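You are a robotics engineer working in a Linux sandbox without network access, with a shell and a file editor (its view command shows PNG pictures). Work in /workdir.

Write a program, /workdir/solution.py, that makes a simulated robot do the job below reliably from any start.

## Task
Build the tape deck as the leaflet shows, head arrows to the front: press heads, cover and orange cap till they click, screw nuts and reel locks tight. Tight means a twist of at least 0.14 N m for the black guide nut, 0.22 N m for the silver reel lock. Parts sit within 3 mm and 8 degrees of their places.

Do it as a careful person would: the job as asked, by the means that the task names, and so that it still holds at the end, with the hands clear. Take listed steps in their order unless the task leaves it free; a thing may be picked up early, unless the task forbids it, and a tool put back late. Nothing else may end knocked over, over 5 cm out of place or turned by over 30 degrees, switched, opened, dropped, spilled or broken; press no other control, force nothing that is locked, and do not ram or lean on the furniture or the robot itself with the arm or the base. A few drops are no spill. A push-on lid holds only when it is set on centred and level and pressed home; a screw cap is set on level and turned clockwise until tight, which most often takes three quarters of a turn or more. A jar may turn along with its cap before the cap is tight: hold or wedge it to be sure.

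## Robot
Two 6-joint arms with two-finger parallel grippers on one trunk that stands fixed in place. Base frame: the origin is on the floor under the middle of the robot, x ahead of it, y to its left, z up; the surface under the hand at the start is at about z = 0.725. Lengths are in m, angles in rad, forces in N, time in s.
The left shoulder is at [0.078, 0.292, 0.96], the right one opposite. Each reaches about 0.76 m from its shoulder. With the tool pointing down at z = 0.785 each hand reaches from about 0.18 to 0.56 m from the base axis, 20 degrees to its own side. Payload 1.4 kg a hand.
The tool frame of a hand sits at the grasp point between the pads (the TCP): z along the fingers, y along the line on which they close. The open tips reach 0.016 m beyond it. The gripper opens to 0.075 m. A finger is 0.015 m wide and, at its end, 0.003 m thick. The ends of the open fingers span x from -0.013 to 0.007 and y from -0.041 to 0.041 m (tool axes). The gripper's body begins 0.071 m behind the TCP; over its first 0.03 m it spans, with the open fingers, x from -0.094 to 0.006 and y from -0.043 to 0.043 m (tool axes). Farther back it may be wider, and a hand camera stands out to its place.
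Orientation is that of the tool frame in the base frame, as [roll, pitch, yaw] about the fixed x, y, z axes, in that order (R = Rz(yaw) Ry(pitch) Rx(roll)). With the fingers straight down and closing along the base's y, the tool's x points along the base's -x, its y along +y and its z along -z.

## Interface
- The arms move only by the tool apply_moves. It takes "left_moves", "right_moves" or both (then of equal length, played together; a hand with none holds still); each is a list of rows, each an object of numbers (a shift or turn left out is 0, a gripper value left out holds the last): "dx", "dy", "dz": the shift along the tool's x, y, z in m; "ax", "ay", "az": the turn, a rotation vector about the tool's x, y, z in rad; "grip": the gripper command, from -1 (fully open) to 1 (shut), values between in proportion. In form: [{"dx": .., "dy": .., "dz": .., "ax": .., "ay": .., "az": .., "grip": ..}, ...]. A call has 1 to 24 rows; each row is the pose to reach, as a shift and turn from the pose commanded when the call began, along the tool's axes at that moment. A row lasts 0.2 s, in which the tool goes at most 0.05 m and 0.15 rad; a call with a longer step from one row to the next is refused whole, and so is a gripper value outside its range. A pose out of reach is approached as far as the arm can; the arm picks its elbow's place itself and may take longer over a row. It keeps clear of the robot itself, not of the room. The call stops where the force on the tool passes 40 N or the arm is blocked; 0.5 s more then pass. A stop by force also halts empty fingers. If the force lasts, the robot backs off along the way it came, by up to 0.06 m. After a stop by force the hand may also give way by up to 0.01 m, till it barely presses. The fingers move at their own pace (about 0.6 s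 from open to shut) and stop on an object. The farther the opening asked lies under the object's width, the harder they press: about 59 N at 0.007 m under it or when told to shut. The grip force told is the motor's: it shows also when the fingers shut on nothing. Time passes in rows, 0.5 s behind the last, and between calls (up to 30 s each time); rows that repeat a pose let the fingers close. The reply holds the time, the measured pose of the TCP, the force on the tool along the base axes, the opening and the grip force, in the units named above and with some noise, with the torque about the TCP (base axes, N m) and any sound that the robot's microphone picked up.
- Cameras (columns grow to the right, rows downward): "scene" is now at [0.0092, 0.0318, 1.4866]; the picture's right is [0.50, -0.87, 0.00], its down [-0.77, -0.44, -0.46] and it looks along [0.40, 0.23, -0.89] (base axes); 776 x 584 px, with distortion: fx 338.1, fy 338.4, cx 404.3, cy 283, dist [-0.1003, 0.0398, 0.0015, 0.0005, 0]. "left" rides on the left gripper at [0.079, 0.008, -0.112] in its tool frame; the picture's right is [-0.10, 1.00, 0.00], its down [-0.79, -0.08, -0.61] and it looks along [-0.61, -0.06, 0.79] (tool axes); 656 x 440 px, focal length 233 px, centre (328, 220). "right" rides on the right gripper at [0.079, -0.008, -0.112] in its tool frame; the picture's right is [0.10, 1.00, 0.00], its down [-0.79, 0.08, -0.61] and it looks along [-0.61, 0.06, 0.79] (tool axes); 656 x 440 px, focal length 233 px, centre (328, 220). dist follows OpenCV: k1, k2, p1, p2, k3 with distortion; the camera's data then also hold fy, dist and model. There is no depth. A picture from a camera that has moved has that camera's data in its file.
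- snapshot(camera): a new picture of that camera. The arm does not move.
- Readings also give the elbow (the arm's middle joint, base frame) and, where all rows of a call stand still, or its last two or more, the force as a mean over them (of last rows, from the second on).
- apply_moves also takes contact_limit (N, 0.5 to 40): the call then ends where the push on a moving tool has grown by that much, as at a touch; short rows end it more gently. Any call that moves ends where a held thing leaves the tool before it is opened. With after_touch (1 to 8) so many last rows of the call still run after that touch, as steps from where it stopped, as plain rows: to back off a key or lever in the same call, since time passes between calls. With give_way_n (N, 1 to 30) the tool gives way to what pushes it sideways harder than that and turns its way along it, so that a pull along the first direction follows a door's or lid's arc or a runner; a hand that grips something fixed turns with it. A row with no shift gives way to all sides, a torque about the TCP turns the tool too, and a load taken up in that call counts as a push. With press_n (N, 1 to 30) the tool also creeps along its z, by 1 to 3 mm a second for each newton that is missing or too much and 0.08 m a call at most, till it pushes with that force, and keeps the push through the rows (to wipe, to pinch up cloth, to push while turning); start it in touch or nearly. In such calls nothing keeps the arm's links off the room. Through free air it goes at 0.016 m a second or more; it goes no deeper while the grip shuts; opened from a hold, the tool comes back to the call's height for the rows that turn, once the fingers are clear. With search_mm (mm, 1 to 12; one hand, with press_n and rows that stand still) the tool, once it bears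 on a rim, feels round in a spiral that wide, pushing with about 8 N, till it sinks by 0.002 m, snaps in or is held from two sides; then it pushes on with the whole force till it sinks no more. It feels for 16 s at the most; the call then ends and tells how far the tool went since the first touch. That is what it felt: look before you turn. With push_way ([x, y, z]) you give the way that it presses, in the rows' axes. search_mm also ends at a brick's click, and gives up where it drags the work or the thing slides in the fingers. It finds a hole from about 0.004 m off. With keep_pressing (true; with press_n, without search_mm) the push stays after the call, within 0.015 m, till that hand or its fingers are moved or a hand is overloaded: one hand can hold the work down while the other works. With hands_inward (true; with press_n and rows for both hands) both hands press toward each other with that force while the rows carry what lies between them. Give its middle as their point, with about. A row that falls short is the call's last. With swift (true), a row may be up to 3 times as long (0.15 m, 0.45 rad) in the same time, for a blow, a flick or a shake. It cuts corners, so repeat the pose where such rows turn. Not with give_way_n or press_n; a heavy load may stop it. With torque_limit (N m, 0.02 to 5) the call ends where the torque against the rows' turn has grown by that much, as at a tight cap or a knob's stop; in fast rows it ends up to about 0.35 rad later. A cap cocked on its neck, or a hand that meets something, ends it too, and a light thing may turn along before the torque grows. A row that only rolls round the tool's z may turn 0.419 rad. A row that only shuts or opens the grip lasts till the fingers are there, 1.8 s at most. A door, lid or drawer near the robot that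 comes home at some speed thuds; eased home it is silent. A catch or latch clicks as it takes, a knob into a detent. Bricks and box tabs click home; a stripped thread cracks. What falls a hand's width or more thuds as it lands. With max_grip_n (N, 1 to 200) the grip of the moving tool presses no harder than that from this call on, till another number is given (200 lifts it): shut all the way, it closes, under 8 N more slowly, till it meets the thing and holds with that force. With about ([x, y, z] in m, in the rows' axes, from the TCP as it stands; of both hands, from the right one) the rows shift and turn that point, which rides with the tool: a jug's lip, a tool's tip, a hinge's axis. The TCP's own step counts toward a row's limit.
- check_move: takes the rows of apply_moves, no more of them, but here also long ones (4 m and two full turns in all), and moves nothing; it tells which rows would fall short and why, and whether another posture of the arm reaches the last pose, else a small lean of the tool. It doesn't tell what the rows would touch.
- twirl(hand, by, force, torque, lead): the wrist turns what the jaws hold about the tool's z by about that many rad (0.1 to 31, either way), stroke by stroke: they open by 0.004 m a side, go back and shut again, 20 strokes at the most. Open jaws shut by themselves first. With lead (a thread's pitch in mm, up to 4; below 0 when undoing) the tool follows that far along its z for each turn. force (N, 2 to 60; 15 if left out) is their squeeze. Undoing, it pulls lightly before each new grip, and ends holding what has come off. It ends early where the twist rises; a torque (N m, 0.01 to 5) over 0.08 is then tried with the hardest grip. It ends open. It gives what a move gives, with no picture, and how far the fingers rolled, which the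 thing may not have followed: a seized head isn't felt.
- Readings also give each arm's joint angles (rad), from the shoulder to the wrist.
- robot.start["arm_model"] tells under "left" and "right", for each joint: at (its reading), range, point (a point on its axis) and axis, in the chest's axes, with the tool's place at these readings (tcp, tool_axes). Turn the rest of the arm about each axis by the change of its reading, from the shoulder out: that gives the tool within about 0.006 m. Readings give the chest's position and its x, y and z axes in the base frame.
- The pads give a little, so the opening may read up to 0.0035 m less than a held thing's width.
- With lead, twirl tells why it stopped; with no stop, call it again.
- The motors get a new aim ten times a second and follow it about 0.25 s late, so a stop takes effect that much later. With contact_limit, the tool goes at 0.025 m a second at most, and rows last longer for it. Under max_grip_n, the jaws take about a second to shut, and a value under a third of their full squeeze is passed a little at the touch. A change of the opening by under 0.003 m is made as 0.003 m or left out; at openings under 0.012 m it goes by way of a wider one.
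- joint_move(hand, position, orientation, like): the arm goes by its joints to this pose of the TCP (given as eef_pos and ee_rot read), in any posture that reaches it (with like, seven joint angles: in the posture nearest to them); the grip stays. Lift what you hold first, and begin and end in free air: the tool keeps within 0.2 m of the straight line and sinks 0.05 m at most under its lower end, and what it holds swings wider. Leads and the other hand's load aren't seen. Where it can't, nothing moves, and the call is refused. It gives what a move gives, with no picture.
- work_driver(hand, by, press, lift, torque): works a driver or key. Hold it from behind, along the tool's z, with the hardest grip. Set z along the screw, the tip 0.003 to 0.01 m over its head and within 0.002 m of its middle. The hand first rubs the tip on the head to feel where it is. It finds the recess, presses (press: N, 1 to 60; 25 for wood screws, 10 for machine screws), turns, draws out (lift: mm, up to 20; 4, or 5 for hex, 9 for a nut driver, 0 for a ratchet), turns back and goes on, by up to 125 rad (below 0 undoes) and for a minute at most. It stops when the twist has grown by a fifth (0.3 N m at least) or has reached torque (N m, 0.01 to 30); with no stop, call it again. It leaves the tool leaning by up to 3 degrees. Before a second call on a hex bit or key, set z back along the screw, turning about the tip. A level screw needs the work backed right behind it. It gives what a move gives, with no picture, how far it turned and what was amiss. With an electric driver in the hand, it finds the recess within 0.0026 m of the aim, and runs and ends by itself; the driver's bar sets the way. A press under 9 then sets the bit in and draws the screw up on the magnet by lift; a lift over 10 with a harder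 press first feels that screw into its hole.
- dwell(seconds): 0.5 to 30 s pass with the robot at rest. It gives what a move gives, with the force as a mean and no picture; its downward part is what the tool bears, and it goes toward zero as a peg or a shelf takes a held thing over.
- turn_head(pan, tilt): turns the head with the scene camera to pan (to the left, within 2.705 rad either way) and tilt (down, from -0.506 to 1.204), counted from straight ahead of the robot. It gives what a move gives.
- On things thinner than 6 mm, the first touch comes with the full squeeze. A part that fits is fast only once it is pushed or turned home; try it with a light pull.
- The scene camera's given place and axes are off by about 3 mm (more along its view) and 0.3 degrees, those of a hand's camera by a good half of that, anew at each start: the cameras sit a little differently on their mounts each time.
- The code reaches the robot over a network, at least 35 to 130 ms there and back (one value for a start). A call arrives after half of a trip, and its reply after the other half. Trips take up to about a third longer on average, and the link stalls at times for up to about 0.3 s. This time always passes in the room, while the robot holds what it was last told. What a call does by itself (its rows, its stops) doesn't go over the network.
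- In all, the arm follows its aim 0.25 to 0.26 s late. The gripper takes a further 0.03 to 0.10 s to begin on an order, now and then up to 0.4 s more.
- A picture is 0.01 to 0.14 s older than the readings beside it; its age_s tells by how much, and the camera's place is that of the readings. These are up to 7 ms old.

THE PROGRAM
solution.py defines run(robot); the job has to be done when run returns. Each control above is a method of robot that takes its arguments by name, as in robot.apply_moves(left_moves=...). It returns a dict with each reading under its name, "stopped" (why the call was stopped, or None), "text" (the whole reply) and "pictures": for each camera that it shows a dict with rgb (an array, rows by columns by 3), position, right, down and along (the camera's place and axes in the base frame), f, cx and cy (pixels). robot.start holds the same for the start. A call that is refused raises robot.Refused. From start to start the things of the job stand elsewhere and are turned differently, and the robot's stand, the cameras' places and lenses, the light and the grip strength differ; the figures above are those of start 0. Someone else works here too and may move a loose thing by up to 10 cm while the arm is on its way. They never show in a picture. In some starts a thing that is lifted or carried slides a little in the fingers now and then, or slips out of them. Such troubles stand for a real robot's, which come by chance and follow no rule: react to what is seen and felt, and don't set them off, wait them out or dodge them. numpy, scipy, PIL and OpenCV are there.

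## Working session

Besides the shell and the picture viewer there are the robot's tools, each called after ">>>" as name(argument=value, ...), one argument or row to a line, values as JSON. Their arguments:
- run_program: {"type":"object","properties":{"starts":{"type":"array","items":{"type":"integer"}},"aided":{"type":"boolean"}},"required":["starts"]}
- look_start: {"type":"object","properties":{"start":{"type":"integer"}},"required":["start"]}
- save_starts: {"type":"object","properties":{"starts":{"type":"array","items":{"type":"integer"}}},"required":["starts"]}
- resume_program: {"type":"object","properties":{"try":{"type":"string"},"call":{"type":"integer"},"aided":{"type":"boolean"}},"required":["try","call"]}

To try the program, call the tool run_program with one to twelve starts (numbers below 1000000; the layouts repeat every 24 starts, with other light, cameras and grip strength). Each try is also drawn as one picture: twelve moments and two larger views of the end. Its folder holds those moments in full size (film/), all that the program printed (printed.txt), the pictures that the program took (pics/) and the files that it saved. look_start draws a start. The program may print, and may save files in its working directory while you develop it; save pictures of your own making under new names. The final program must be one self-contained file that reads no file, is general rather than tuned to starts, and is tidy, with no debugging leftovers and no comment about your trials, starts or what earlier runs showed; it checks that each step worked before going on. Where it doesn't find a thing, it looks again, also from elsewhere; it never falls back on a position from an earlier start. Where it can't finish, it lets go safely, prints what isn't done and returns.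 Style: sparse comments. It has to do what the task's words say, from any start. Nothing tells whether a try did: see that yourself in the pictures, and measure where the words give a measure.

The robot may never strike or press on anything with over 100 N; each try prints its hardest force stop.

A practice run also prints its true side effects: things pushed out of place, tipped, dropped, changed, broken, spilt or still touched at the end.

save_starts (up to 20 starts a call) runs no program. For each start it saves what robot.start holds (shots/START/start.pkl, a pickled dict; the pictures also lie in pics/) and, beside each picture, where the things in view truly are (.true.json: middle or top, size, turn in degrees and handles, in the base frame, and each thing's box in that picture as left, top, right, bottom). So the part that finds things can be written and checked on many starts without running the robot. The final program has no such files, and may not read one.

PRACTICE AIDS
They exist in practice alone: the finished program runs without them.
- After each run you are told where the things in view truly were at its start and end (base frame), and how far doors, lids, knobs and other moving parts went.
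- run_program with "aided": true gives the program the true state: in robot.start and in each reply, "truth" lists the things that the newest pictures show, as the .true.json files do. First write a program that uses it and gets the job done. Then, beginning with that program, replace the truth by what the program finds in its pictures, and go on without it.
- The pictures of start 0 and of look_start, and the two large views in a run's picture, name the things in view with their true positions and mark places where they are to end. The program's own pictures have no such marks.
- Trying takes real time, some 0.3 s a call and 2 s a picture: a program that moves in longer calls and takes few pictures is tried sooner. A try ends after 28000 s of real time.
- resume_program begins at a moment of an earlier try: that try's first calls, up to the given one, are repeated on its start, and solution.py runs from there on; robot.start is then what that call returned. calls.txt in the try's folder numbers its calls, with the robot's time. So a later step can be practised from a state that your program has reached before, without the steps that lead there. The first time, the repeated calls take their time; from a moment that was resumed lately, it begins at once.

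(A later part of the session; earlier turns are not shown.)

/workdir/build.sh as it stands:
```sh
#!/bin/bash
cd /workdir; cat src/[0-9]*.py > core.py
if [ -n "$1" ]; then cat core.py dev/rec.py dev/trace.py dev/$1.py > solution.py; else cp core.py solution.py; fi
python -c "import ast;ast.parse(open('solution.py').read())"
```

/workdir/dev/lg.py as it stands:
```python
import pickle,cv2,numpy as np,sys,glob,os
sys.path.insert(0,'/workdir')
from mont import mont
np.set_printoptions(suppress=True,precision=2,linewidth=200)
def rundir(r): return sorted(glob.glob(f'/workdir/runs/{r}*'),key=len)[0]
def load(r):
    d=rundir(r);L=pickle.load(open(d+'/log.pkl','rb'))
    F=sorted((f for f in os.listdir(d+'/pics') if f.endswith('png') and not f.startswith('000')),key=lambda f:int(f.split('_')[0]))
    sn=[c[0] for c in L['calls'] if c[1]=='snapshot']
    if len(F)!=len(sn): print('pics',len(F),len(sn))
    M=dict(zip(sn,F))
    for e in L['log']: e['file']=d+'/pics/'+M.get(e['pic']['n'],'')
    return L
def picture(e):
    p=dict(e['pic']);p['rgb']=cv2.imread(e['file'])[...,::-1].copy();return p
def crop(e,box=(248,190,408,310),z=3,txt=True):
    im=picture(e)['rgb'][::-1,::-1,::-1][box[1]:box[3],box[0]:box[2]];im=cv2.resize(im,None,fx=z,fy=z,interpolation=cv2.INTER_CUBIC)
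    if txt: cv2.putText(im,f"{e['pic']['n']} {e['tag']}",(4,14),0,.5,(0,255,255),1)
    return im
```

```bash
cd /workdir && cat src/50_look.py src/35_search.py
```

```text
# ---------------------------------------------------------------- what is where

GOOD = .45  # the score from which a part counts as recognised


class Workplace:
    """Keeps track of the deck, the loose parts and the part in the hand."""

    def __init__(self, robot):
        self.robot = robot
        self.arms = [Arm(robot, side) for side in ("left", "right")]
        self.arm = self.board = self.view = None
        self.todo, self.done = list(LEAFLET), []
        self.sightings, self.mistakes = [], []
        self.held = None  # the part in the fingers, in the camera's frame
        self.taken = None  # its pose when that was last known well
        self.lost = {}  # where parts of a kind have left the fingers

    @property
    def deck(self):
        return self.arm.calibration.deck

    @property
    def camera(self):
        return self.arm.calibration.camera(self.arm.q)

    @property
    def load(self):
        return Part(self.held.kind, self.camera @ self.held.pose)

    def seat(self, step):
        return self.deck @ step.seat

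    def offset(self, step):
        """Where the held part's foot is, from its place."""
        return self.load.pose[:3, 3] - self.seat(step)[:3, 3]

    def built(self):
        return sum((step.kind.shape.solids.at(self.seat(step)) for step in self.done), Solids())

    def hand(self):
        return gripper(self.arm.opening).at(self.arm.pose)

    def fixtures(self):
        return DECK.solids.at(self.deck) + self.built() + STAND.at(self.board) + BODY

    def ground(self):
        return TABLE + BOARD.solids.at(self.board)

    def needed(self, kind):
        return sum(step.kind is kind for step in self.todo) - bool(self.held and self.held.kind is kind)

    def loose(self):
        """The best sightings that agree with each other and with the leaflet's count."""
        parts = []
        for part in sorted(self.sightings, key=lambda part: -part.merit):
            if (sum(other.kind is part.kind for other in parts) < self.needed(part.kind)
                    and not any(part.overlaps(other) for other in parts)):
                parts.append(part)
        return parts

    def missing(self, kinds):
        found = [part.kind for part in self.loose() if part.score > GOOD]
        return [kind for kind in kinds if found.count(kind) < self.needed(kind)]

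    def forget(self, part):
        self.sightings = [other for other in self.sightings if not other.overlaps(part)]

    def give_up(self, part):
        self.forget(part)
        self.mistakes.append(part)

    def tick_off(self):
        self.done.append(self.todo.pop(0))
        pin = self.seat(self.done[-1])[:2, 3]
        self.sightings = [part for part in self.sightings if norm(part.centre[:2] - pin) > 10]

    def planner(self, part=None):
        others = [other.solids for other in self.loose() if part is None or not other.overlaps(part)]
        return Planner(self.arm, self.view, self.ground(), sum(others, self.fixtures()), part)

    def go(self, **options):
        stopped = self.arm.go(**options)
        if stopped:
            raise Setback(stopped)

    def orient(self):
        """Finds the deck with the scene camera, and calibrates the nearer arm on it."""
        for arm in self.arms:
            arm.park()
            arm.go()
        for pan in (.5, 0, -.5, None):
            try:
                view = View(self.robot.snapshot(camera="scene")["pictures"]["scene"])
                deck = find_deck(view)
                board = find_board(view, deck)
                break
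            except Setback:
                if pan is None:
                    raise
                self.robot.turn_head(pan=pan, tilt=1.)
        arm = self.arm = self.arm or self.arms[int(deck[1, 3] < 0)]
        self.board = spin(yaw_of(board), (*board[:2, 3], BOARD_Z))
        arm.calibration.deck = spin(yaw_of(deck), (*deck[:2, 3], DECK_Z))
        arm.calibration.forget()
        for k, (shift, heading) in enumerate([((-90, 0, 175), 0), ((-80, 60, 115), -50), ((-80, -60, 115), 50)]):
            arm.travel(frame(self.deck[:3, 3] + shift) @ tool_turn(heading * DEG, 10 * DEG), CRUISE)
            arm.wait(2)
            self.go()
            self.view = arm.snapshot()
            if k == 0:
                arm.calibration.saw(arm.q, lock_on(self.view, self.deck, arm.calibration.doubt(arm.q), self.hand()))
                arm.calibration.forget()
                self.view.pose = self.camera
            if not self.align():
                raise Setback("the hand's camera does not find the deck")
            if k == 0:
                slate = DECK.faces["slate"][:, :3]
                slate = slate[self.view.shows(self.deck, slate, self.hand() + self.built())]
                arm.gain = SLATE / np.median(self.view.pick(self.view.rgb, self.deck, slate), axis=0)

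    def align(self):
        """Corrects the calibration by the deck in the last picture; tells whether the deck showed."""
        calibration, q = self.arm.calibration, self.arm.q
        blockers = self.hand() + self.built() + (self.load.solids if self.held else Solids())
        doubt = calibration.doubt(q)
        fit = self.view.fit(DECK, self.deck, doubt, blockers)
        surprise = twist(self.deck, fit.pose)
        if fit.hits < 40 or fit.share < .6 or surprise @ np.linalg.solve(doubt, surprise) > 40:
            return False
        calibration.saw(q, fit)
        self.view.pose = self.camera
        return True

    def look(self):
        self.go()
        self.view = self.arm.snapshot()
        return self.align()

    def feel(self, height):
        """Sinks after a glide until the fingertips rest on a surface of this height; gives the correction that makes."""
        arm = self.arm
        arm.sink(fingertips(arm.goal, arm.jaws)[:, 2].min() - height - 4, 7)
        arm.sink(11, 3)
        self.look()
        before, tips = arm.pose, fingertips(arm.pose, arm.opening)
        if abs(tips[:, 2].min() - height) < 5.5:
            arm.calibration.touched(arm.q, tips[tips[:, 2].argmin()], height, height > BOARD_Z + 5)
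            self.view.pose = self.camera
        return arm.pose @ inv(before)

    def feel_deck(self):
        """A touch on the deck's bare middle tells how far the fingertips are from the camera."""
        above = frame(self.deck[:3, 3]) @ grasp_axis(20, 0, 20 * DEG)
        self.arm.jaws = 20
        self.arm.travel(above, CRUISE)
        self.arm.glide(above)
        self.feel(self.deck[2, 3])

    def footing(self, part):
        """The point that the part rests over."""
        ground = self.ground().top(part.centre[None])[0]
        return np.array([*part.centre[:2], ground if abs(ground - part.low) < 6 else part.low])

    def floor_plan(self):
        """A grid of points on whatever a part may lie on."""
        xs, ys = np.arange(180, 740, 3.), self.board[1, 3] + np.arange(-600, 600, 3.)
        grid = np.stack(np.meshgrid(xs, ys, 0), -1)[:, :, 0]
        tops = (self.ground() + DECK.solids.at(self.deck) + self.built()).top(grid.reshape(-1, 3))
        grid[..., 2] = tops.reshape(grid.shape[:2])
        return grid

    def match(self, view, blockers, kind, spot, reach, fallen):
        """How a part of this kind fits in best near the spot; it counts as fallen only if that fits clearly better."""
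        part = recognise(view, kind, spot, reach, blockers, kind.standing)
        if fallen and kind.fallen and part.score < .7:
            ledge = spot[2] > BOARD_Z + 5 or np.ptp(self.ground().top(spot + (kind.radius + reach) * circle(8))) > 5
            other = recognise(view, kind, spot, reach, blockers, kind.fallen + (kind.leaning if ledge else []))
            part = other if other.score > 1.12 * part.score else part
        if self.ground().distance(part.solids.points) < -5 - 5 * kind.large:
            part.score /= 2
        if spot[2] > BOARD_Z + 5:
            part.score *= min(1, 1.3 - transparency(view, part, self.deck, self.hand()))
        return part

    def scan(self, view, blockers, floor, kinds, thorough=False):
        blockers = sum((part.solids for part in self.loose() if thorough and part.score > GOOD), blockers)
        for kind in kinds:
            for by_colour in (True, False)[:1 + thorough]:
                spots = [spot for spot in likely_spots(view, kind, floor, blockers, by_colour)
                         if spot[2] < BOARD_Z + 5 or kind in self.lost]
                for spot in spots[:3 if kind.large and thorough else 5 if kind.turns or thorough else 9]:
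                    part = self.match(view, blockers, kind, spot, max(12 if thorough else 7, kind.size[0] / 4.5), thorough)
                    if part.score > .25 and blockers.distance(part.centre[None]) > 3:
                        part.score *= .6 ** sum(other.kind is kind and other.overlaps(part) for other in self.mistakes)
                        self.sightings.append(part)

    def survey(self, kinds, near=None):
        """Looks over the table, each time where least is known, until these kinds of parts are found."""
        floor, planner = self.floor_plan(), self.planner()
        cells = floor[::8, ::8].reshape(-1, 3) + 8 * UP
        unknown = np.exp(-(norm(cells - self.board[:3, 3]) / 480) ** 4) * (1 + (cells[:, 2] > BOARD_Z))
        if near is not None:
            unknown = .2 * unknown + np.exp(-(norm((cells - near)[:, :2]) / 130) ** 2)
        unknown *= (cells[:, 2] < DECK_Z) | any(kind in self.lost for kind in kinds)
        lookouts = list(planner.lookouts(self.board[:3, 3]))
        covers = np.array([planner.seen(T, cells, gripper(self.arm.opening).at(T) + self.fixtures())
                           * np.clip((400 - norm(cells - put(T, self.arm.calibration.lens()[:3, 3]))) / 80, 0, .9)
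                           for T in lookouts])
        views = []
        for count in range(1, 15):
            k = (covers @ unknown).argmax()
            unknown = unknown * (1 - covers[k])
            covers[k] = 0
            self.arm.travel(lookouts[k], CRUISE)
            self.arm.wait(2)
            self.look()
            views.append((self.view, self.hand() + self.fixtures()))
            self.scan(*views[-1], floor, [kind for kind in KINDS if self.needed(kind)])
            while views and (near is not None or count >= 6):
                self.scan(*views.pop(), floor, self.missing(kinds), thorough=True)
            if not self.missing(kinds):
                break

    def inspect(self, part):
        """Replaces what was known of the part's surroundings by a close look; gives the part as it shows now."""
        self.look()
        view, blockers = self.view, self.hand() + self.fixtures()
        blockers = sum((other.solids for other in self.loose() if not other.overlaps(part)), blockers)
        self.forget(part)
        spot, ray = self.footing(part), part.centre - view.pose[:3, 3]
        guesses = [self.match(view, blockers, kind, spot, 8, False)
                   for kind in KINDS if self.needed(kind) and kind is not part.kind]
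        spots = [spot + ray * (level - spot[2]) / ray[2] for level in (TABLE_Z, BOARD_Z) if 5 < abs(level - spot[2]) < 20]
        spots = [spot] + [other for other in spots if abs(self.ground().top(other[None])[0] - other[2]) < 1]
        found = max((self.match(view, blockers, part.kind, spot, 12, True) for spot in spots), key=lambda guess: guess.score)
        self.sightings = [other for other in self.sightings if other.kind is not part.kind or not other.overlaps(found)]
        self.sightings += [guess for guess in guesses + [found] if guess.score > .3]
        if found in self.loose():
            return found
        self.mistakes.append(part)
        self.scan(view, blockers, self.floor_plan(), [part.kind])

    def watch_load(self, shifts):
        """Finds the held part between the fingers; the doubts are along the heading, across it and upwards."""
        kind, blockers = self.held.kind, self.hand() + self.fixtures()
        turns = (.5, 2, 3) if kind.turns else (.5, 1, .01) if self.load.upright else (.5, 2, 2)
        doubt, guesses = spread(shifts, turns, heading_of(self.arm.pose)), []
        for slide in (0, 4.5, -4.5, -9):
            pose = self.view.fit(kind.shape, lift(self.camera @ self.taken, slide), doubt, blockers, (4, 3, 2, 2)).pose
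            score = self.view.score(kind.shape, pose[None], blockers)[0]
            guesses.append(Part(kind, inv(self.camera) @ pose, score / (1.5 if slide else 1)))
        self.held = max(guesses, key=lambda guess: guess.score)

    def sitting(self, step):
        """The step's part as it shows on its pin in the last picture."""
        blockers, kind = self.hand() + self.built(), step.kind
        poses = np.array([self.seat(step) @ spin(turn, (0, 0, height))
                          for height in np.arange(0, step.pin) for turn in ((0, np.pi) if kind.turns else [0])])
        pose = poses[self.view.score(kind.shape, poses, blockers).argmax()]
        doubt = spread((.4, .4, 2), (.5, .5, 2 if kind.turns else .01))
        pose = self.view.fit(kind.shape, pose, doubt, blockers, (3, 2)).pose
        return Part(kind, pose, self.view.score(kind.shape, pose[None], blockers)[0])


# ---------------------------------------------------------------- finding things

class Part:
    def __init__(self, kind, pose, score=1.):
        self.kind, self.pose, self.score = kind, pose, score

    @property
    def centre(self):
        return put(self.pose, self.kind.middle)

    @cached_property
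    def solids(self):
        return self.kind.shape.solids.at(self.pose)

    @property
    def low(self):
        return self.solids.points[:, 2].min()

    @property
    def upright(self):
        return tilt_of(self.pose) < 10 * DEG

    @property
    def merit(self):
        """A large part outranks the small one that a detail of it resembles."""
        return self.score + .02 * min(self.kind.radius, 20)

    def width(self, tool):
        """What it measures between the fingers."""
        share, widths = np.abs(tool[:3, 1] @ self.pose[:3, :3]), self.kind.widths
        return widths[share.argmax()] if self.kind.turns else norm(share[:2]) * widths[0] + share[2] * widths[2]

    def overlaps(self, other):
        return (norm(self.centre - other.centre) < self.kind.radius + other.kind.radius
                and min(self.solids.distance(other.centre[None]) - other.kind.size.min() / 3,
                        other.solids.distance(self.centre[None]) - self.kind.size.min() / 3) < 0)


def resting(kind, turn, at):
    """The pose in which the part, turned like this, rests with its middle over a point of the ground."""
    T = turn @ frame(-kind.middle)
    return frame(at - put(T, kind.shape.solids.points)[:, 2].min() * UP) @ T


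def shifted(T, shifts):
    poses = np.tile(T, (len(shifts), 1, 1))
    poses[:, :3, 3] += shifts
    return poses


def square(reach, step):
    offsets = np.arange(-(reach // step), reach // step + 1) * step
    return corners(offsets, offsets, [0])


def flatness(view, point):
    """0 if the camera looks down on the point, up to 1 if it looks so flatly that heights pass for distances."""
    ray = view.pose[:3, 3] - point
    return np.clip(1 - ray[2] / norm(ray) / .5, 0, 1)


def recognise(view, kind, at, reach, blockers, turns):
    """The best match for a part that rests near this point in one of these ways."""
    ray = at - view.pose[:3, 3]
    shifts = square(reach, max(1.4, reach / 8, 1.4 * norm(ray) / view.f))
    stretch = (kind.size[0] / kind.size[1]) ** np.array([.5, -.5, 0]) if kind.large else 1
    guesses = []
    for turn in turns:
        offsets = put(spin(yaw_of(turn) if kind.large else 0), shifts * stretch)
        offsets[:, 2] = .8 * flatness(view, at) * offsets @ ray / norm(ray)
        poses = shifted(resting(kind, turn, at), offsets)
        scores = view.score(kind.shape, poses, blockers)
        guesses.append(Part(kind, poses[scores.argmax()], scores.max()))
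    guesses.sort(key=lambda part: -part.score)
    parts = [refine(view, part, blockers) for part in guesses[:8] if part.score > max(.12, .6 * guesses[0].score)]
    part = max(parts, key=lambda part: part.score, default=Part(kind, frame(at), 0))
    if parts and at[2] < BOARD_Z + 5:
        part.score *= min(1, isolation(view, part, blockers) + .12) ** (.5 if part.upright else 1 if kind.large else 2)
    if parts and kind.large and not part.upright:
        part.score *= min(1, view.shows(np.eye(4), part.solids.points, blockers).mean() + .12)
    return part


def isolation(view, part, blockers):
    """The share of bare ground just outside the part's outline; where a known thing shows there, that counts by half."""
    points = part.solids.points
    rim = points[ConvexHull(view.project(np.eye(4), points)[0], qhull_options="QJ").vertices]
    rim = np.vstack([rim, (rim + np.roll(rim, 1, 0)) / 2])
    rim = rim + 3 * (rim - part.centre) / norm(rim - part.centre)[:, None]
    beyond = rim + .2 * part.kind.large * (rim - view.pose[:3, 3])
    return np.where(view.shows(np.eye(4), beyond, blockers), view.pick(view.paints["ground"], np.eye(4), rim), .5).mean()


def transparency(view, part, deck, blockers):
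    """How well those edges of the deck show that the part would hide."""
    behind, edges = Shape(), view.visible_edges(DECK, deck, blockers)
    behind.edges = edges[part.solids.hides(view.pose[:3, 3], put(deck, edges[:, :3]), 1.5)]
    return view.rate(behind, shifted(deck, square(1, 1)), Solids())[1].max()


def refine(view, part, blockers, raised=0.):
    """The match near a guess for a part that rests so much higher than the guess."""
    kind, tilt = part.kind, tilt_of(part.pose)
    leaning = tilt > 4 * DEG if kind.large else 15 * DEG < tilt % (np.pi / 2) < 75 * DEG
    turn = (12, 12, 12) if leaning else (.4, .4, .01 if kind.turns is None and part.upright else 12)
    doubt = spread((5, 5, 4 if leaning else .5 + kind.radius / 40 + 4 * flatness(view, part.centre)), turn)
    reaches = (7, 5, 3, 2, 2, 2) if kind.large else (4, 3, 2, 2)
    pose = view.fit(kind.shape, lift(part.pose, raised), doubt, blockers, reaches, part.pose).pose
    return Part(kind, pose, view.score(kind.shape, pose[None], blockers)[0])


def likely_spots(view, kind, floor, blockers, by_colour):
    """The points of a grid (3 mm apart) over which the part's paints, or else any edges, stand out; best first."""
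    paints = [paint for paint, face in kind.shape.faces.items()
              if paint not in ("plain", "ground") and face[:, 2].max() > kind.size[2] - 1]
    image = sum(view.paints[paint] for paint in paints) if by_colour else 1 - view.paints["plain"]
    chance = view.pick(image, np.eye(4), floor + (1.7 if by_colour else 1) * kind.middle)
    size = min(kind.size[0] / 2, 30) / 3
    chance = cv2.GaussianBlur(chance, (0, 0), .6 * size) - cv2.GaussianBlur(chance, (0, 0), 1.6 * size)
    if not by_colour:
        ring = np.abs(norm(np.indices((61, 61)).T - 30) - (kind.size.max() / 2 + 10) / 3) < 1
        chance *= cv2.filter2D(view.pick(view.paints["ground"], np.eye(4), floor), -1, ring / ring.sum()) ** 2
    peaks = (chance == cv2.dilate(chance, np.ones((int(size) * 2 + 1,) * 2))) & (chance > .08)
    spots = floor[peaks][np.argsort(-chance[peaks])]
    near = norm(spots - view.pose[:3, 3]) < 380 + 2 * kind.radius
    return spots[near & view.shows(np.eye(4), spots + 2 * kind.middle, blockers)]


def plan_view(height, step):
    return np.stack(np.meshgrid(np.arange(190, 800, step), np.arange(-800, 800, step), height), -1)[:, :, 0].astype(float)


def find_deck(view):
    """The deck in the scene camera's picture."""
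    grid = plan_view(DECK_Z, 5)
    slate = view.pick(view.paints["slate"] + view.paints["grey"], np.eye(4), grid)
    near_board = cv2.blur(view.pick(view.paints["board"], np.eye(4), grid), (40, 120))
    chance = cv2.blur(slate.clip(0, 1), (46, 46)) * np.sqrt(near_board.clip(0))
    centre, guesses = grid.reshape(-1, 3)[chance.argmax()], []
    for yaw in np.arange(0, 360, 5) * DEG:
        poses = shifted(spin(yaw, centre), square(90, 7.5))
        paint, edges = view.rate(DECK, poses, Solids())
        guesses.append(((paint * (edges + .3)).max(), poses[(paint * (edges + .3)).argmax()]))
    fits = [view.fit(DECK, T, spread((15, 15, 2), (.4, .4, 5)), Solids(), (6, 4, 3, 2, 2, 2))
            for _, T in sorted(guesses, key=lambda guess: -guess[0])[:10]]
    best = max(fits, key=lambda fit: fit.hits)
    if best.share < .45:
        raise Setback("the deck is not to be seen")
    return best.pose


def lock_on(view, deck, doubt, blockers):
    """The deck in the picture of a camera that may look some degrees aside from where it is thought to."""
    angles = np.arange(-8, 8.1, 1) * DEG
    poses = np.array([swing(deck, view.pose[:3, 3], turn) for turn in corners(angles, angles, angles)])
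    paint, edges = view.rate(DECK, poses, blockers)
    fits = [view.fit(DECK, deck, doubt, blockers, (10, 6, 4, 3, 2, 2), poses[k])
            for k in np.argsort(-paint * (edges + .3))[:12:2]]
    return max(fits, key=lambda fit: fit.hits)


def find_board(view, deck):
    grid = plan_view(BOARD_Z, 4)
    green = cv2.blur(view.pick(view.paints["board"] - view.paints["wood"] / 2, np.eye(4), grid), (75, 175))
    if green.max() < .1:
        raise Setback("the board is not to be seen")
    centre = grid.reshape(-1, 3)[green.argmax()]
    return view.fit(BOARD, frame(centre), spread((15, 15, 1), (.2, .2, 3)), DECK.solids.at(deck), (8, 5, 3, 2)).pose
```

```bash
cd /workdir && cat /tmp/p1.py; echo ----; cat dev/plans.py; echo ----; cat dev/trace.py; echo ----; cat dev/full.py; echo ----; cat dev/e5.py; echo ---; cat dev/smoke.py; echo ---; cat dev/rec.py
```

```text
import sys;sys.path.insert(0,'/workdir/dev')
from plans import *
for n in map(int,sys.argv[1:]):
  for roll,yaw in ((90,88),(-90,88),(50,60),(-50,100),(50,90),(133,-88),(133,92),(180,80),(25,90)):
    J=world(n);J.done,J.todo=LEAFLET[:3],LEAFLET[3:];c=[p for p in J.sightings if p.kind is COVER][0];t0=time.time()
    c=Part(COVER,resting(COVER,spin(yaw*DEG)@frame(turn=(roll*DEG,0,0)),np.array([*c.centre[:2],737])));pl=J.planner(c);r=pl.holds(LEAFLET[3]);cal=J.arm.calibration
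    if not r: print(n,roll,'NONE');continue
    take,place,d=r;T=place.pose@inv(take.pose)@c.pose
    print(n,roll,pl.slack,f"take {take.cost:.0f} {take.opening:.0f} {(cal.reading(take.pose)/DEG).round()} | {place.cost:.0f} {place.opening:.0f} {(cal.reading(place.pose)/DEG).round()} at {T[:3,3].round()} tilt {tilt_of(T)/DEG:.0f} {time.time()-t0:.0f}s")
    for k in range(3):
        if tilt_of(T)<.1 or roll not in (90,180): break
        c=Part(COVER,resting(COVER,spin(yaw_of(T))@rolled(np.sign(T[2,1])*(50 if tilt_of(T)<1.2 else 90)),np.array([*put(T,COVER.middle)[:2],725])));J.sightings=[p for p in J.sightings if p.kind is not COVER];pl=J.planner(c);take,place,d=pl.holds(LEAFLET[3]);T=place.pose@inv(take.pose)@c.pose
        print('     ',pl.slack,f"take {take.cost:.0f} {take.opening:.0f} {(cal.reading(take.pose)/DEG).round()} | {place.cost:.0f} {(cal.reading(place.pose)/DEG).round()} tilt {tilt_of(T)/DEG:.0f}")
----
# plans for every step of a layout, from the truth
import sys;sys.path.insert(0,'/workdir/dev')
from old import *
import json,time,types
def world(n):
    st=pickle.load(open(f'/workdir/shots/{n}/start.pkl','rb'));T=[]
    for c in('scene','left','right'):
        for t in json.load(open(f'/workdir/shots/{n}/pics/000_{c}.true.json'))['things']:
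            if not any(t['centre']==u['centre'] for u in T): T.append(t)
    J=Job(types.SimpleNamespace(start=st));J.arm=J.arms[0];D=tpose([t for t in T if 'deck' in t['name']][0]);D[2,3]=787;J.arm.calibration.deck=D
    y=320 if D[1,3]>300 else 270;x=570 if n==23 else 520;J.board=frame((x,y,737));J.view=View(st['pictures']['left']);K={k.name:k for k in KINDS}
    for t in T:
        if t['name'] in K:
            k=K[t['name']];R=spin(t['yaw']*DEG)@frame(turn=(TIP[0]*t['tilt']*DEG,TIP[1]*t['tilt']*DEG,0));J.sightings.append(Part(k,frame(np.array(t['centre'])*1e3)@R@frame(-k.middle)))
    for k,p in((COVER,(x-9,y-268,737)),(CAP,(x-68,y+240,737))):
        if not any(s.kind is k for s in J.sightings): J.sightings.append(Part(k,spin(-np.pi/2,p)))
    J.arm.q=J.arm.linkage.angles(frame((440,300,880))@tool_turn(0,0))
    return J
TIP=(1,0)
if __name__=='__main__':
  for n in map(int,sys.argv[1:]):
    J=world(n);t0=time.time();print('layout',n,len(list(J.planner().lookouts(J.board[:3,3]))),round(time.time()-t0,1))
    for step in LEAFLET:
        parts=[p for p in J.loose() if p.kind is step.kind];t0=time.time()
        if parts:
            part=min(parts,key=lambda p:norm(p.centre-J.seat(step)[:3,3]));pl=J.planner(part);take,place=pl.direct(step) if part.upright else (None,None);d=take is not None
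            if not d: take,place=pl.by_table()
            c=J.arm.calibration;pit=lambda T:round(np.arcsin(T[:3,2]@spin(heading_of(T))[:3,0])/DEG)
            s=f"{d} p{pit(take.pose)}/{pit(place.pose)} {take.cost:.0f} {take.opening:.0f} {(c.reading(take.pose)/DEG).round()} | {place.cost:.0f} {place.opening:.0f} {(c.reading(place.pose)/DEG).round()}" if take else 'NONE'
            if take and pl.part_unseen(take.pose)>15: V=pl.vantage(take.pose);s+=f' VANT h{heading_of(V)/DEG:.0f} p{pit(V)} {pl.part_unseen(lift(V,-ABOVE))} risk {pl.risk(take.pose,take.opening):.0f}'
            J.sightings.remove(part)
        else: s='-'
        if step.fixing=='screw':
            pl=J.planner();s+=' runs '+str([len(pl.free_headings(J.seat(step)[:3,3],4,p,step.kind.size[0]+22)) for p in PITCHES[PITCHES>=0]])
        print('  ',step.kind.name[-12:],s,round(time.time()-t0,1));J.done.append(J.todo.pop(0))
----

import traceback as _tb
class Traced(Job):
    tag = 'start'; step = None
    def true(s, kind, near):
        things = getattr(s.robot, 'things', None)
        if not things: return None
        for t in things:
            if 'deck' in t['name']: s.TD = spin(t['yaw'] * DEG, (t['centre'][0] * 1e3, t['centre'][1] * 1e3, t['centre'][2] * 1e3 + 3))
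        if not hasattr(s, 'TD'): return None
        C = s.deck @ inv(s.TD); c = [(put(C, np.array(t['centre']) * 1e3), t) for t in things if t['name'] == kind.name]
        if not c: return None
        p, t = min(c, key=lambda x: norm(x[0] - near))
        return p, t['yaw'] * DEG + yaw_of(C), t['tilt']
    def err(s, part):
        t = s.true(part.kind, part.centre)
        if t is None: return f"tilt {tilt_of(part.pose) / DEG:.0f}"
        return f"t-e {(t[0] - part.centre).round(1)}" + (f" yaw {wrap(t[1] - yaw_of(part.pose)) / DEG:.0f}" if part.kind.turns else '') + f" tilt {t[2]}/{tilt_of(part.pose) / DEG:.0f}"
    def align(s):
        before = s.arm.pose; s.aligned = Job.align(s)
        LOG.append(dict(tag=s.tag, pic=s.robot.pic, truth=getattr(s.robot, 'things', None), q=s.arm.q, tool=s.arm.pose, cam=s.camera, deck=s.deck, board=s.board, opening=s.arm.opening,
                        aligned=s.aligned, aim=s.arm.aim, gain=s.arm.gain, done=[LEAFLET.index(x) for x in s.done], step=s.step, held=s.held and (s.held.kind.name, s.held.pose)))
        P('   look', s.tag, '' if s.aligned else 'NOT ALIGNED', twist(before, s.arm.pose)[:3])
        return s.aligned
    def orient(s): P('ORIENT'); Job.orient(s)
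    def survey(s, kinds, near=None):
        s.tag = 'survey'; Job.survey(s, kinds, near)
        P('SURVEY', [k.name for k in s.missing(kinds)], '; '.join(f"{p.kind.name.split()[-2][:5]} {p.kind.name.split()[-1]} {p.score:.2f} {p.centre.round()} t{tilt_of(p.pose) / DEG:.0f}" for p in s.loose()))
    def inspect(s, part):
        s.tag = 'above'; r = Job.inspect(s, part)
        P(' inspect', r and f"{r.score:.2f} moved {(r.centre - part.centre).round(1)} {s.err(r)}" or f"None at {part.centre.round()} was {part.score:.2f}", [(p.kind.name, round(float(p.score), 2)) for p in s.sightings if p.overlaps(part) and p is not r] or ''); return r
    def feel(s, h):
        C = Job.feel(s, h); p = s.arm.pose[:3, 3]; P(' feel', h, 'corr', (p - put(inv(C), p)).round(1), 'tips', fingertips(s.arm.pose, s.arm.opening)[:, 2].min() - h, 'Fz', s.arm.force[2], 'mount', s.arm.calibration.x[15:18].round(1), 'deck', s.deck[2, 3], tilt_of(s.deck) / DEG); return C
    def find_between_fingers(s, part, guess):
        r = Job.find_between_fingers(s, part, guess)
        P('  between', 'blind' if r is part else round(float(r.score), 2), s.err(r), 'miss', twist(s.arm.pose, frame(r.centre) @ s.grip)[:3].round(1)); return r
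    def approach(s, step):
        r = part, take, place, direct = Job.approach(s, step); c = s.arm.calibration; s.grip = frame(-part.centre) @ take.pose
        P(' plan', direct, part.centre.round(), 'pitch', round(pitch_of(take.pose) / DEG), 'take', round(take.cost), round(take.opening), (c.reading(take.pose) / DEG).round(), 'place', round(place.cost), round(place.opening), (c.reading(place.pose) / DEG).round()); return r
    def pick(s, part, take):
        s.tag = 'pick'; Job.pick(s, part, take); P(' picked', s.arm.opening, 'tips', fingertips(s.arm.pose, s.arm.opening)[:, 2].min() - s.load.low)
    def watch_load(s, *a):
        old = s.load; Job.watch_load(s, *a); LOG[-1]['held'] = (s.held.kind.name, s.held.pose); LOG[-1]['taken'] = s.taken
        P('  load', s.held.score, 'ch', (s.load.centre - old.centre).round(1), s.err(s.load), *(('off', s.offset(LEAFLET[s.step]).round(1)) if s.tag == 'hover' else ()))
    def line_up(s, step, turn, aside, *a):
        s.tag = 'hover'; n = s.robot.n; Job.line_up(s, step, turn, aside, *a); s.aside = aside; s.passes = (s.robot.n - n) // 2
    def set_on(s, *a): s.tag = 'hover'; return Job.set_on(s, *a)
    def release(s, *a): s.tag = 'after'; return Job.release(s, *a)
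    def set_down(s, place): P(' SETDOWN'); Job.set_down(s, place)
    def peck(s, step):
        e = s.err(s.load); d = Job.peck(s, step); P(' PECK', s.passes, s.aside[:2].round(1), 'depth', d, 'off', s.offset(step)[:2].round(1), 'F', s.arm.force, e); return d
    def click_home(s, step):
        n = len(s.robot.calls); r = Job.click_home(s, step); P(' CLICK', r, len(s.robot.calls) - n, repr(s.arm.heard), s.offset(step).round(1)); return r
    def start_thread(s, step):
        h = heading_of(s.arm.pose); n = len(s.robot.calls); r = Job.start_thread(s, step); P(' THREAD', r, 'turned', round(wrap(h - heading_of(s.arm.pose)) / DEG), s.offset(step).round(1), [(c[3]['left_eef_pos'][2], c[3]['left_contact_force'][2]) for c in s.robot.calls[n:]]); return r
    def lower(s, step):
        r = Job.lower(s, step); P(' lowered', r, s.offset(step).round(1), s.arm.force); return r
    def regrip(s, foot, *a):
        m, f = s.arm.torque[2], s.arm.force; h = heading_of(s.arm.pose); Job.regrip(s, foot, *a)
        P('  stroke M', m, 'F', f, 'from', round(h / DEG), 'to', round(heading_of(s.arm.pose) / DEG), 'pads', (put(s.arm.pose, (0, 0, 10)) - foot).round(1), s.arm.opening)
    def tighten(s, step, foot):
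        n = len(s.robot.calls); h = heading_of(s.arm.pose); r = Job.tighten(s, step, foot)
        P(' TIGHTEN', r, wrap(h - heading_of(s.arm.pose)) / DEG, [c[3]['left_ft_torque'][2] for c in s.robot.calls[n:]], s.robot.calls[-1][3]['left_gripper_force']); return r
    def sitting(s, step):
        s.tag = 'after'; p = Job.sitting(s, step); t = s.true(step.kind, p.centre); m = twist(s.seat(step), p.pose)
        P(' SITS', p.score, m[:3].round(1), round(m[5] / DEG), 'truth', t and ((t[0] - put(s.seat(step), step.kind.middle)).round(1), round(wrap(t[1] - yaw_of(s.deck)) / DEG), t[2])); return p
    def carry_out(s, step):
        s.step = LEAFLET.index(step); P('==', s.step, step.kind.name, 'clock', s.robot.clock, 'cpu', round(_time.process_time())); Job.carry_out(s, step); dump()
    def give_up(s, part): P(' GIVEUP', part.score, part.centre.round(), round(tilt_of(part.pose) / DEG)); Job.give_up(s, part)
    def resume(s, step): P('RESUME'); return Job.resume(s, step)
_print = print
def print(*a, **k):
    if 'file' not in k: _print(R_.n, 'PRINT', *a, file=_out, flush=True)
    _print(*a, **k)
_run = run
def traced(robot, job):
    global R_, Job
    R_ = robot = Rec(robot); base = Job; P('layout', layout(robot))
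    made = job(robot)
    try:
        for stage in (made.build, made.withdraw):
            try: stage()
            except (Setback, robot.Refused) as trouble: print(f"Stopped: {trouble}")
        print('todo', len(made.todo))
    except Exception: P(_tb.format_exc()); print(_tb.format_exc()[-500:])
    P('END', robot.clock, _time.process_time()); dump()
----

def run(robot): traced(robot, Traced)
----

class J(Traced):
    def build(s):
        first = {7: [0, 1, 2, 3], 12: [5, 6, 4, 0], 0: [8, 10, 12], 1: [14, 16], 3: [4, 5, 6], 2: [7, 9, 8, 10], 6: [7, 9, 8, 10], 11: [0, 1, 2, 3], 22: [7, 9, 11]}[layout(s.robot)]
        s.orient(); s.feel_deck(); s.survey(KINDS)
        for i in first:
            s.todo.remove(LEAFLET[i]); s.todo.insert(0, LEAFLET[i]); s.carry_out(s.todo[0]); s.tick_off()
        s.todo = []
def run(robot): traced(robot, J)
---
# mock robot, stubbed vision: only catches Python errors in the motion code
import sys,os,random,types;sys.path.insert(0,'/workdir/dev');os.chdir('/tmp')
import plans,pickle,numpy as np
g={};exec(open('/workdir/solution.py').read(),g);globals().update({k:v for k,v in g.items() if k[:2]!='__'})
n=int(sys.argv[1]);W=plans.world(n);st=pickle.load(open(f'/workdir/shots/{n}/start.pkl','rb'));random.seed(n);K={k.name:k for k in KINDS}
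class Fake:
    Refused=KeyError;start=st
    def __init__(s): s.T={h:frame(np.array(st[h+'_eef_pos'])*1e3,Rotation.from_euler('xyz',st[h+'_ee_rot']).as_rotvec()) for h in('left','right')};s.m=inv(s.T['left'])@lens_pose(st['pictures']['left']);s.gap=.075;s.stop=0
    def rep(s,stopped=None):
        r={k:v for k,v in st.items() if k!='pictures'};r.update(stopped=stopped,heard='snap' if random.random()<.6 else None,left_finger_gap=s.gap,left_ft_torque=[0,0,random.random()*.5])
        for h,T in s.T.items():
            A=T.copy();A[2,3]=max(A[2,3],s.floor) if h=='left' else A[2,3];r[h+'_eef_pos']=list(A[:3,3]/1e3);r[h+'_ee_rot']=list(Rotation.from_matrix(T[:3,:3]).as_euler('xyz'))
        return r
    floor=0
    def apply_moves(s,left_moves=None,right_moves=None,**k):
        h='left' if left_moves else 'right';w=(left_moves or right_moves)[-1];s.T[h]=s.T[h]@frame(np.array([w['dx'],w['dy'],w['dz']])*1e3,(w['ax'],w['ay'],w['az']));s.gap=max(.0375*(1-w['grip']),.012)
        return s.rep('force' if random.random()<s.stop else None)
    def joint_move(s,hand,position,orientation,like): s.T[hand]=frame(np.array(position)*1e3,Rotation.from_euler('xyz',orientation).as_rotvec());return s.rep()
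    def snapshot(s,camera):
        p=dict(st['pictures'][camera])
        if camera=='left': C=s.T['left']@s.m;p.update(position=C[:3,3]/1e3,right=C[:3,0],down=C[:3,1],along=C[:3,2])
        return dict(pictures={camera:p})
F=Fake();Job.align=lambda s:True;Job.holds=lambda s,w:random.random()<.97;Job.find_between_fingers=lambda s,p,q:p
Job.watch_load=lambda s,x:None
Job.sitting=lambda s,step:Part(step.kind,s.seat(step),float(s.tried is step and random.random()<.9))
def inspect(s,p): s.look();return p
Job.inspect=inspect;Job.tried=None;so=Job.set_on
def set_on(s,step,place): s.tried=step;so(s,step,place)
Job.set_on=set_on;Job.scan=lambda s,v,b,f,kinds,thorough=False:s.sightings.extend(Part(K[p.kind.name],p.pose,.9) for p in W.sightings if K[p.kind.name] in kinds and not any(q.overlaps(p) for q in s.sightings))
def orient(s): s.arm=s.arms[0];s.board=W.board;s.arm.calibration.deck=W.deck;s.look()
Job.orient=orient;fd=Job.feel_deck
def feel_deck(s):
    F.floor=DECK_Z+12;fd(s);F.floor=0;F.stop=.02
Job.feel_deck=feel_deck
for p in W.sightings:
    if not p.upright: p.pose=frame(p.centre*(1,1,0)+(0,0,725));p.__dict__.pop('solids',None)
run(F)
---

# ---- dev recording
import pickle as _pk, time as _time
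np.set_printoptions(suppress=True, precision=2, linewidth=220)
_out = open('out.txt', 'w')
LOG = []
class Rec:
    def __init__(s, robot):
        s.r = robot; s.start = robot.start; s.Refused = robot.Refused; s.n = 0; s.truth = {}; s.calls = []; s.last = None; s.pic = None; s.clock = 0
        s.note(robot.start)
    def note(s, r):
        if 'truth' in r and r['truth']: s.things = r['truth']
    def __getattr__(s, k):
        f = getattr(s.r, k)
        def g(**kw):
            r = f(**kw); s.n += 1; s.note(r); s.clock = r.get('clock', s.clock)
            s.calls.append((s.n, k, kw, {a: b for a, b in r.items() if a not in ('pictures', 'truth')}))
            if k == 'snapshot':
                p = r['pictures'][kw['camera']]; s.pic = dict({a: b for a, b in p.items() if a != 'rgb'}, n=s.n, cam=kw['camera'])
            else:
                ex = {a: b for a, b in r.items() if a not in s.start and 'joints allow' not in a and 'mean force' not in a and a != 'truth' and a != 'stops so far' and not a.startswith('stopped')}
                if ex or r.get('stopped'): P('   !!', k[:5], str(r.get('stopped') or '').split('(left hand):')[-1][:60], str(ex or '')[:150])
            return r
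        return g
R_ = None
def P(*a): print(R_.n if R_ else 0, *[round(float(x), 2) if isinstance(x, (float, np.floating)) else x for x in a], file=_out, flush=True)
def dump():
    _pk.dump(dict(log=LOG, calls=R_.calls, start={k: v for k, v in R_.start.items() if k != 'pictures'}), open('log.pkl', 'wb'))
_TAB={0: [0.2747, 0.1912, 1.0336, 0.3183, -0.1003, 0.9754], 1: [0.3115, 0.238, 0.9749, 0.2668, -0.061, 1.0151], 2: [0.2397, 0.487, 1.0292, 0.2569, -0.0906, 1.024], 3: [0.236, 0.4948, 0.9752, 0.2627, -0.0839, 1.0265], 4: [0.3073, 0.2484, 1.0272, 0.2702, -0.033, 0.9759], 5: [0.3197, 0.2322, 1.0042, 0.3138, -0.1122, 0.9754], 6: [0.2962, 0.2603, 1.0335, 0.2703, -0.0302, 1.0028], 7: [0.2296, 0.4999, 0.975, 0.2662, -0.0585, 0.9761], 8: [0.2381, 0.4885, 1.0052, 0.2661, -0.0619, 0.9752], 9: [0.2066, 0.5149, 0.9746, 0.3001, -0.3992, 0.9749], 10: [0.3252, 0.2249, 1.0121, 0.3187, -0.1002, 0.9755], 11: [0.1999, 0.5248, 1.0183, 0.2724, -0.0236, 0.9766], 12: [0.3162, 0.2362, 0.975, 0.2638, -0.0693, 0.9753], 13: [0.2288, 0.5001, 0.9747, 0.2703, -0.0343, 0.9758], 14: [0.2307, 0.4967, 0.9754, 0.2625, -0.0767, 0.9754], 15: [0.232, 0.498, 0.9751, 0.2701, -0.045, 0.9962], 16: [0.2414, 0.4852, 1.0075, 0.2565, -0.0952, 1.0226], 17: [0.232, 0.4999, 0.9756, 0.3191, -0.0966, 0.9757], 18: [0.1992, 0.5179, 1.0181, 0.2716, -0.0208, 0.9757], 19: [0.2391, 0.4929, 0.9743, 0.2573, -0.0828, 1.014], 20: [0.2283, 0.496, 1.0054, 0.3192, -0.0985, 0.9756], 21: [0.2302, 0.4931, 1.0216, 0.3148, -0.1086, 0.9756], 22: [0.2077, 0.5133, 1.0268, 0.2715, -0.0252, 1.0003], 23: [0.2525, 0.4739, 0.9756, 0.3194, -0.0987, 0.9767]}
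def layout(robot): return min(_TAB,key=lambda k:norm(np.array(_TAB[k])-np.r_[robot.start['left_eef_pos'],robot.start['right_eef_pos']]))
```

```bash
cd /workdir && cat dev/sm.py; echo ---; cat dev/o.sh; echo ---; cat dev/off.py; echo ---; cat dev/show.py; ls; ls tries 2>/dev/null | tail -20
```

```text
# sm.py run...: one line per step
import sys,re,glob
for run in sys.argv[1:]:
  for d in sorted(glob.glob(f'/workdir/runs/{run}*'),key=lambda d:int(d.split('start')[1])):
    T=open(d+'/out.txt').read();parts=re.split(r'\n\d+ == ',T);out=[]
    for p in parts[1:]:
        i=p.split()[0];n=lambda w:len(re.findall(w,p));s=''
        for tag,w,norm in(('i',' inspect ',2),('g','GIVEUP',0),('S','SURVEY',0),('P',' picked ',1),('k',' PECK ',1),('T','TIGHTEN',1),('R','RESUME',0),('x','NOT ALIGNED',99),('F','passed its limit',0),('L','left the tool',0),('H',"heard': '(?!snap'})",0),('O','ORIENT',0)):
            if n(w)>norm: s+=f'{tag}{n(w)}'
        if s: out.append(f'{i}:{s}')
    end=re.findall(r'END (\S+) (\S+)',T);todo=re.findall(r'todo (\d+)',T)
    print(d.split('/')[-1],'todo',todo,end,'CRASH' if 'Traceback' in T else '',' '.join(out))
    for m in re.findall(r'(\d+) PRINT (?!todo)(.*)',T): print('     ',m[0],re.sub(r'stopped in row.*?hand\):','',m[1])[:90])
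---
#!/bin/bash
# o.sh run_start [from-regex] [width] [drop-regex]: condensed log
sed -n "/${2:-==}/,\$p" /workdir/runs/$1/out.txt | grep -v "look \|${4:-zzzz}" | sed 's/  */ /g; s/\[ /[/g; s/ \]/]/g; s/array(//g; s/\. / /g; s/\.\]/]/g' | cut -c1-${3:-150}
---
# offline Job from a log entry
import sys;sys.path.insert(0,'/workdir/dev')
from show import *
import types,time
_st=pickle.load(open('/workdir/shots/0/start.pkl','rb'))
def entry(L,n): return min(L['log'],key=lambda e:abs(e['pic']['n']-n))
def job(e):
    J=Job(types.SimpleNamespace(start=_st));a=J.arm=J.arms[0];c=a.calibration
    c.deck=e['deck'];J.board=e['board'];a.opening=e['opening'];a.q=a.last=a.linkage.angles(e['tool']);a.goal=e['tool'];c.mount=inv(e['tool'])@e['cam']
    J.view=View(picture(e),e['cam'],e['gain']);J.done=[LEAFLET[i] for i in e['done']];J.todo=[s for s in LEAFLET if s not in J.done]
    return J
def at(e,point,parts,size=75,px=360):
    J=job(e);v=J.view;u,loc=v.project(np.eye(4),np.array([point],float));u=u[0];h=size*v.f/loc[0,2];s=px/2/h
    M=np.float32([[-s,0,px/2+u[0]*s],[0,-s,px*.4+u[1]*s]]);im=cv2.warpAffine(np.uint8(v.rgb[...,::-1]),M,(px,int(px*.8)),flags=cv2.INTER_CUBIC)
    for p in parts:
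        ed=v.visible_edges(p.kind.shape,p.pose,J.hand())
        for w in v.project(p.pose,ed[:,:3])[0]: cv2.circle(im,tuple(np.int32((M@[*w,1]).round())),1,(255,0,255),-1)
    cv2.putText(im,f"{e['pic']['n']} "+' '.join(f'{p.score:.2f}' for p in parts),(4,14),0,.5,(0,255,255),1);return im
def desc(p): return f"{p.score:.2f} {p.centre.round()} yaw {yaw_of(p.pose)/DEG:.0f} roll {np.arctan2(p.pose[2,1],p.pose[2,2])/DEG:.0f} slope {np.arcsin(p.pose[2,0])/DEG:.0f} low {p.low:.0f}"
---
# show.py run n1 n2 ... : crops round the fingers, with the model's held part drawn in
import sys;sys.path.insert(0,'/workdir/dev')
from lg import *
from core import *
K={k.name:k for k in KINDS}
def draw(e,parts=(),box=(248,180,408,300),z=3,gamma=.8):
    p=picture(e);v=View(p,e['cam']);im=np.uint8(255*(p['rgb']/255)**gamma)[::-1,::-1,::-1][box[1]:box[3],box[0]:box[2]];im=cv2.resize(im,None,fx=z,fy=z,interpolation=cv2.INTER_CUBIC)
    parts=list(parts)+([(K[e['held'][0]],e['cam']@e['held'][1])] if e.get('held') else [])
    for k,T in parts:
        ed=v.visible_edges(k.shape,T,gripper(e['opening']).at(e['tool']))
        for u in v.project(T,ed[:,:3])[0]: cv2.circle(im,tuple(np.int32(((np.array([655,439])-u-box[:2]+.5)*z-.5).round())),1,(255,0,255),-1)
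    cv2.putText(im,f"{e['pic']['n']} {e['tag']}",(4,14),0,.5,(0,255,255),1);return im
if __name__=='__main__':
    ims=[];box=(248,180,408,300);z=3
    for a in sys.argv[1:]:
        if a=='wide': box=(128,110,528,410);z=1.2
        elif a=='full': box=(0,0,656,440);z=.75
        elif a=='near': box=(248,180,408,300);z=3
        elif '_' in a: L=load(a)
        else: ims.append(draw(min(L['log'],key=lambda e:abs(e['pic']['n']-int(a))),box=box,z=z))
    mont(ims,'/workdir/v/a.png',3)
build.sh
cal.pkl
calib_data.py
core.py
dev
dm.py
dm2.py
dm3.py
geo.py
kfit.py
kin.py
mont.py
ortho.py
pics
runs
sfm.py
shots
solution.py
src
start0
t1.py
t2.py
tab.py
v
```

```bash
cd /workdir && ./build.sh && python dev/smoke.py 2 2>&1 | tail -15; python /tmp/p1.py 11 23
```

```text
head cover: it does not come to stand upright
head cover: force
head cover: it does not come to stand upright
head cover: it does not come to stand upright
head cover: it does not come to stand upright
head cover: force
Stopped: the head cover has failed 6 times
Not done: head cover, capstan sleeve, rubber pinch roller, orange roller cap, brass spacer, brass spacer, guide roller, guide roller, black guide nut, black guide nut, full silver reel, empty gold reel, silver reel lock, silver reel lock
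11 90 0 take 32 30 [-28.  66. -42. -33. -18. -62.] | 34 30 [-38.  48.  13. -28.  34.  70.] at [275. 191. 729.] tilt 47 1s
      0 take 31 30 [-33.  49.  12. -25.  17.  68.] | 33 [-33.  52.   9. -21.  18.  70.] tilt 47
      0 take 31 30 [-33.  49.  12. -25.  17.  68.] | 33 [-33.  52.   9. -21.  18.  70.] tilt 47
      0 take 31 30 [-33.  49.  12. -25.  17.  68.] | 33 [-33.  52.   9. -21.  18.  70.] tilt 47
11 -90 0 take 26 30 [-29.  62. -35. -32.  -9. -63.] | 39 30 [-26.  53.   5. -15.  -7. -93.] at [279. 195. 729.] tilt 47 1s
11 50 3 take 108 24 [-45.  49.  13. -97.  29. -77.] | 31 30 [-44.  55.   7. -26.  33.  33.] at [265. 191. 729.] tilt 47 1s
11 -50 0 take 105 54 [-45.  54.   6. -95.  39. -48.] | 27 56 [-28.  30.  39. -69.  -0. -32.] at [300. 200. 711.] tilt 0 0s
11 50 3 take 100 30 [ -37.   43.   21. -108.    5.  -63.] | 34 30 [-38.  48.  13. -28.  34.  70.] at [275. 191. 729.] tilt 47 1s
11 133 0 take 29 30 [-41.  47.  15. -96.  28. -55.] | 35 30 [-31.  53.   7. -17.  -1. -89.] at [279. 195. 729.] tilt 47 1s
11 133 0 take 19 28 [-24.  56. -23. -44.   5.  25.] | 45 28 [ 59.  29.  53. -83. -55. -89.] at [258. 407. 744.] tilt 90 0s
11 180 3 take 91 28 [ -27.   41.   22. -106.   12.   12.] | 32 28 [ 63.  60.   6. -24. -19.  20.] at [270. 464. 744.] tilt 90 1s
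      3 take 29 30 [ 31.  22.  43. -66.  -0. -31.] | 35 [-31.  53.   7. -17.  -1. -89.] tilt 47
      0 take 32 30 [-31.  50.  11. -21.  -1. -89.] | 35 [-31.  53.   7. -17.  -1. -89.] tilt 47
      0 take 32 30 [-31.  50.  11. -21.  -1. -89.] | 35 [-31.  53.   7. -17.  -1. -89.] tilt 47
11 25 NONE
23 90 NONE
23 -90 0 take 38 30 [-22.  69. -45. -41. -37. -65.] | 35 30 [ 66.  47.  17. -44. -53. -60.] at [300. 510. 729.] tilt 47 1s
23 50 3 take 104 30 [-36.  53.   1. -94.   4. -85.] | 26 30 [ 19.  45.  18. -53.  42.  15.] at [305. 491. 729.] tilt 47 2s
23 -50 0 take 108 54 [-45.  67. -22. -80.  39. -48.] | 22 56 [ 32.  34.  31. -65.  -0.  -2.] at [300. 450. 711.] tilt 0 0s
23 50 3 take 99 30 [-38.  54.  -2. -96.   6. -62.] | 27 30 [ 16.  35.  39. -89.  45.  -1.] at [305. 491. 729.] tilt 47 2s
23 133 0 take 30 30 [-43.  57.  -8. -90.  20. -57.] | 29 30 [ 58.  49.   9. -45. -42. -29.] at [295. 509. 729.] tilt 47 1s
23 133 NONE
23 180 3 take 91 28 [-29.  51.   0. -95.  14.  14.] | 30 28 [ 31.  56.  15. -30. -20.  21.] at [307. 312. 744.] tilt 90 2s
      0 take 20 30 [ -6.  22.  43. -66.  -0. -24.] | 30 [ 57.  54.   2. -33. -38. -34.] tilt 47
      0 take 32 54 [ 16.  51.  14. -49.  48.  21.] | 22 [ 32.  34.  31. -65.  -0.  -2.] tilt 0
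23 25 NONE
```

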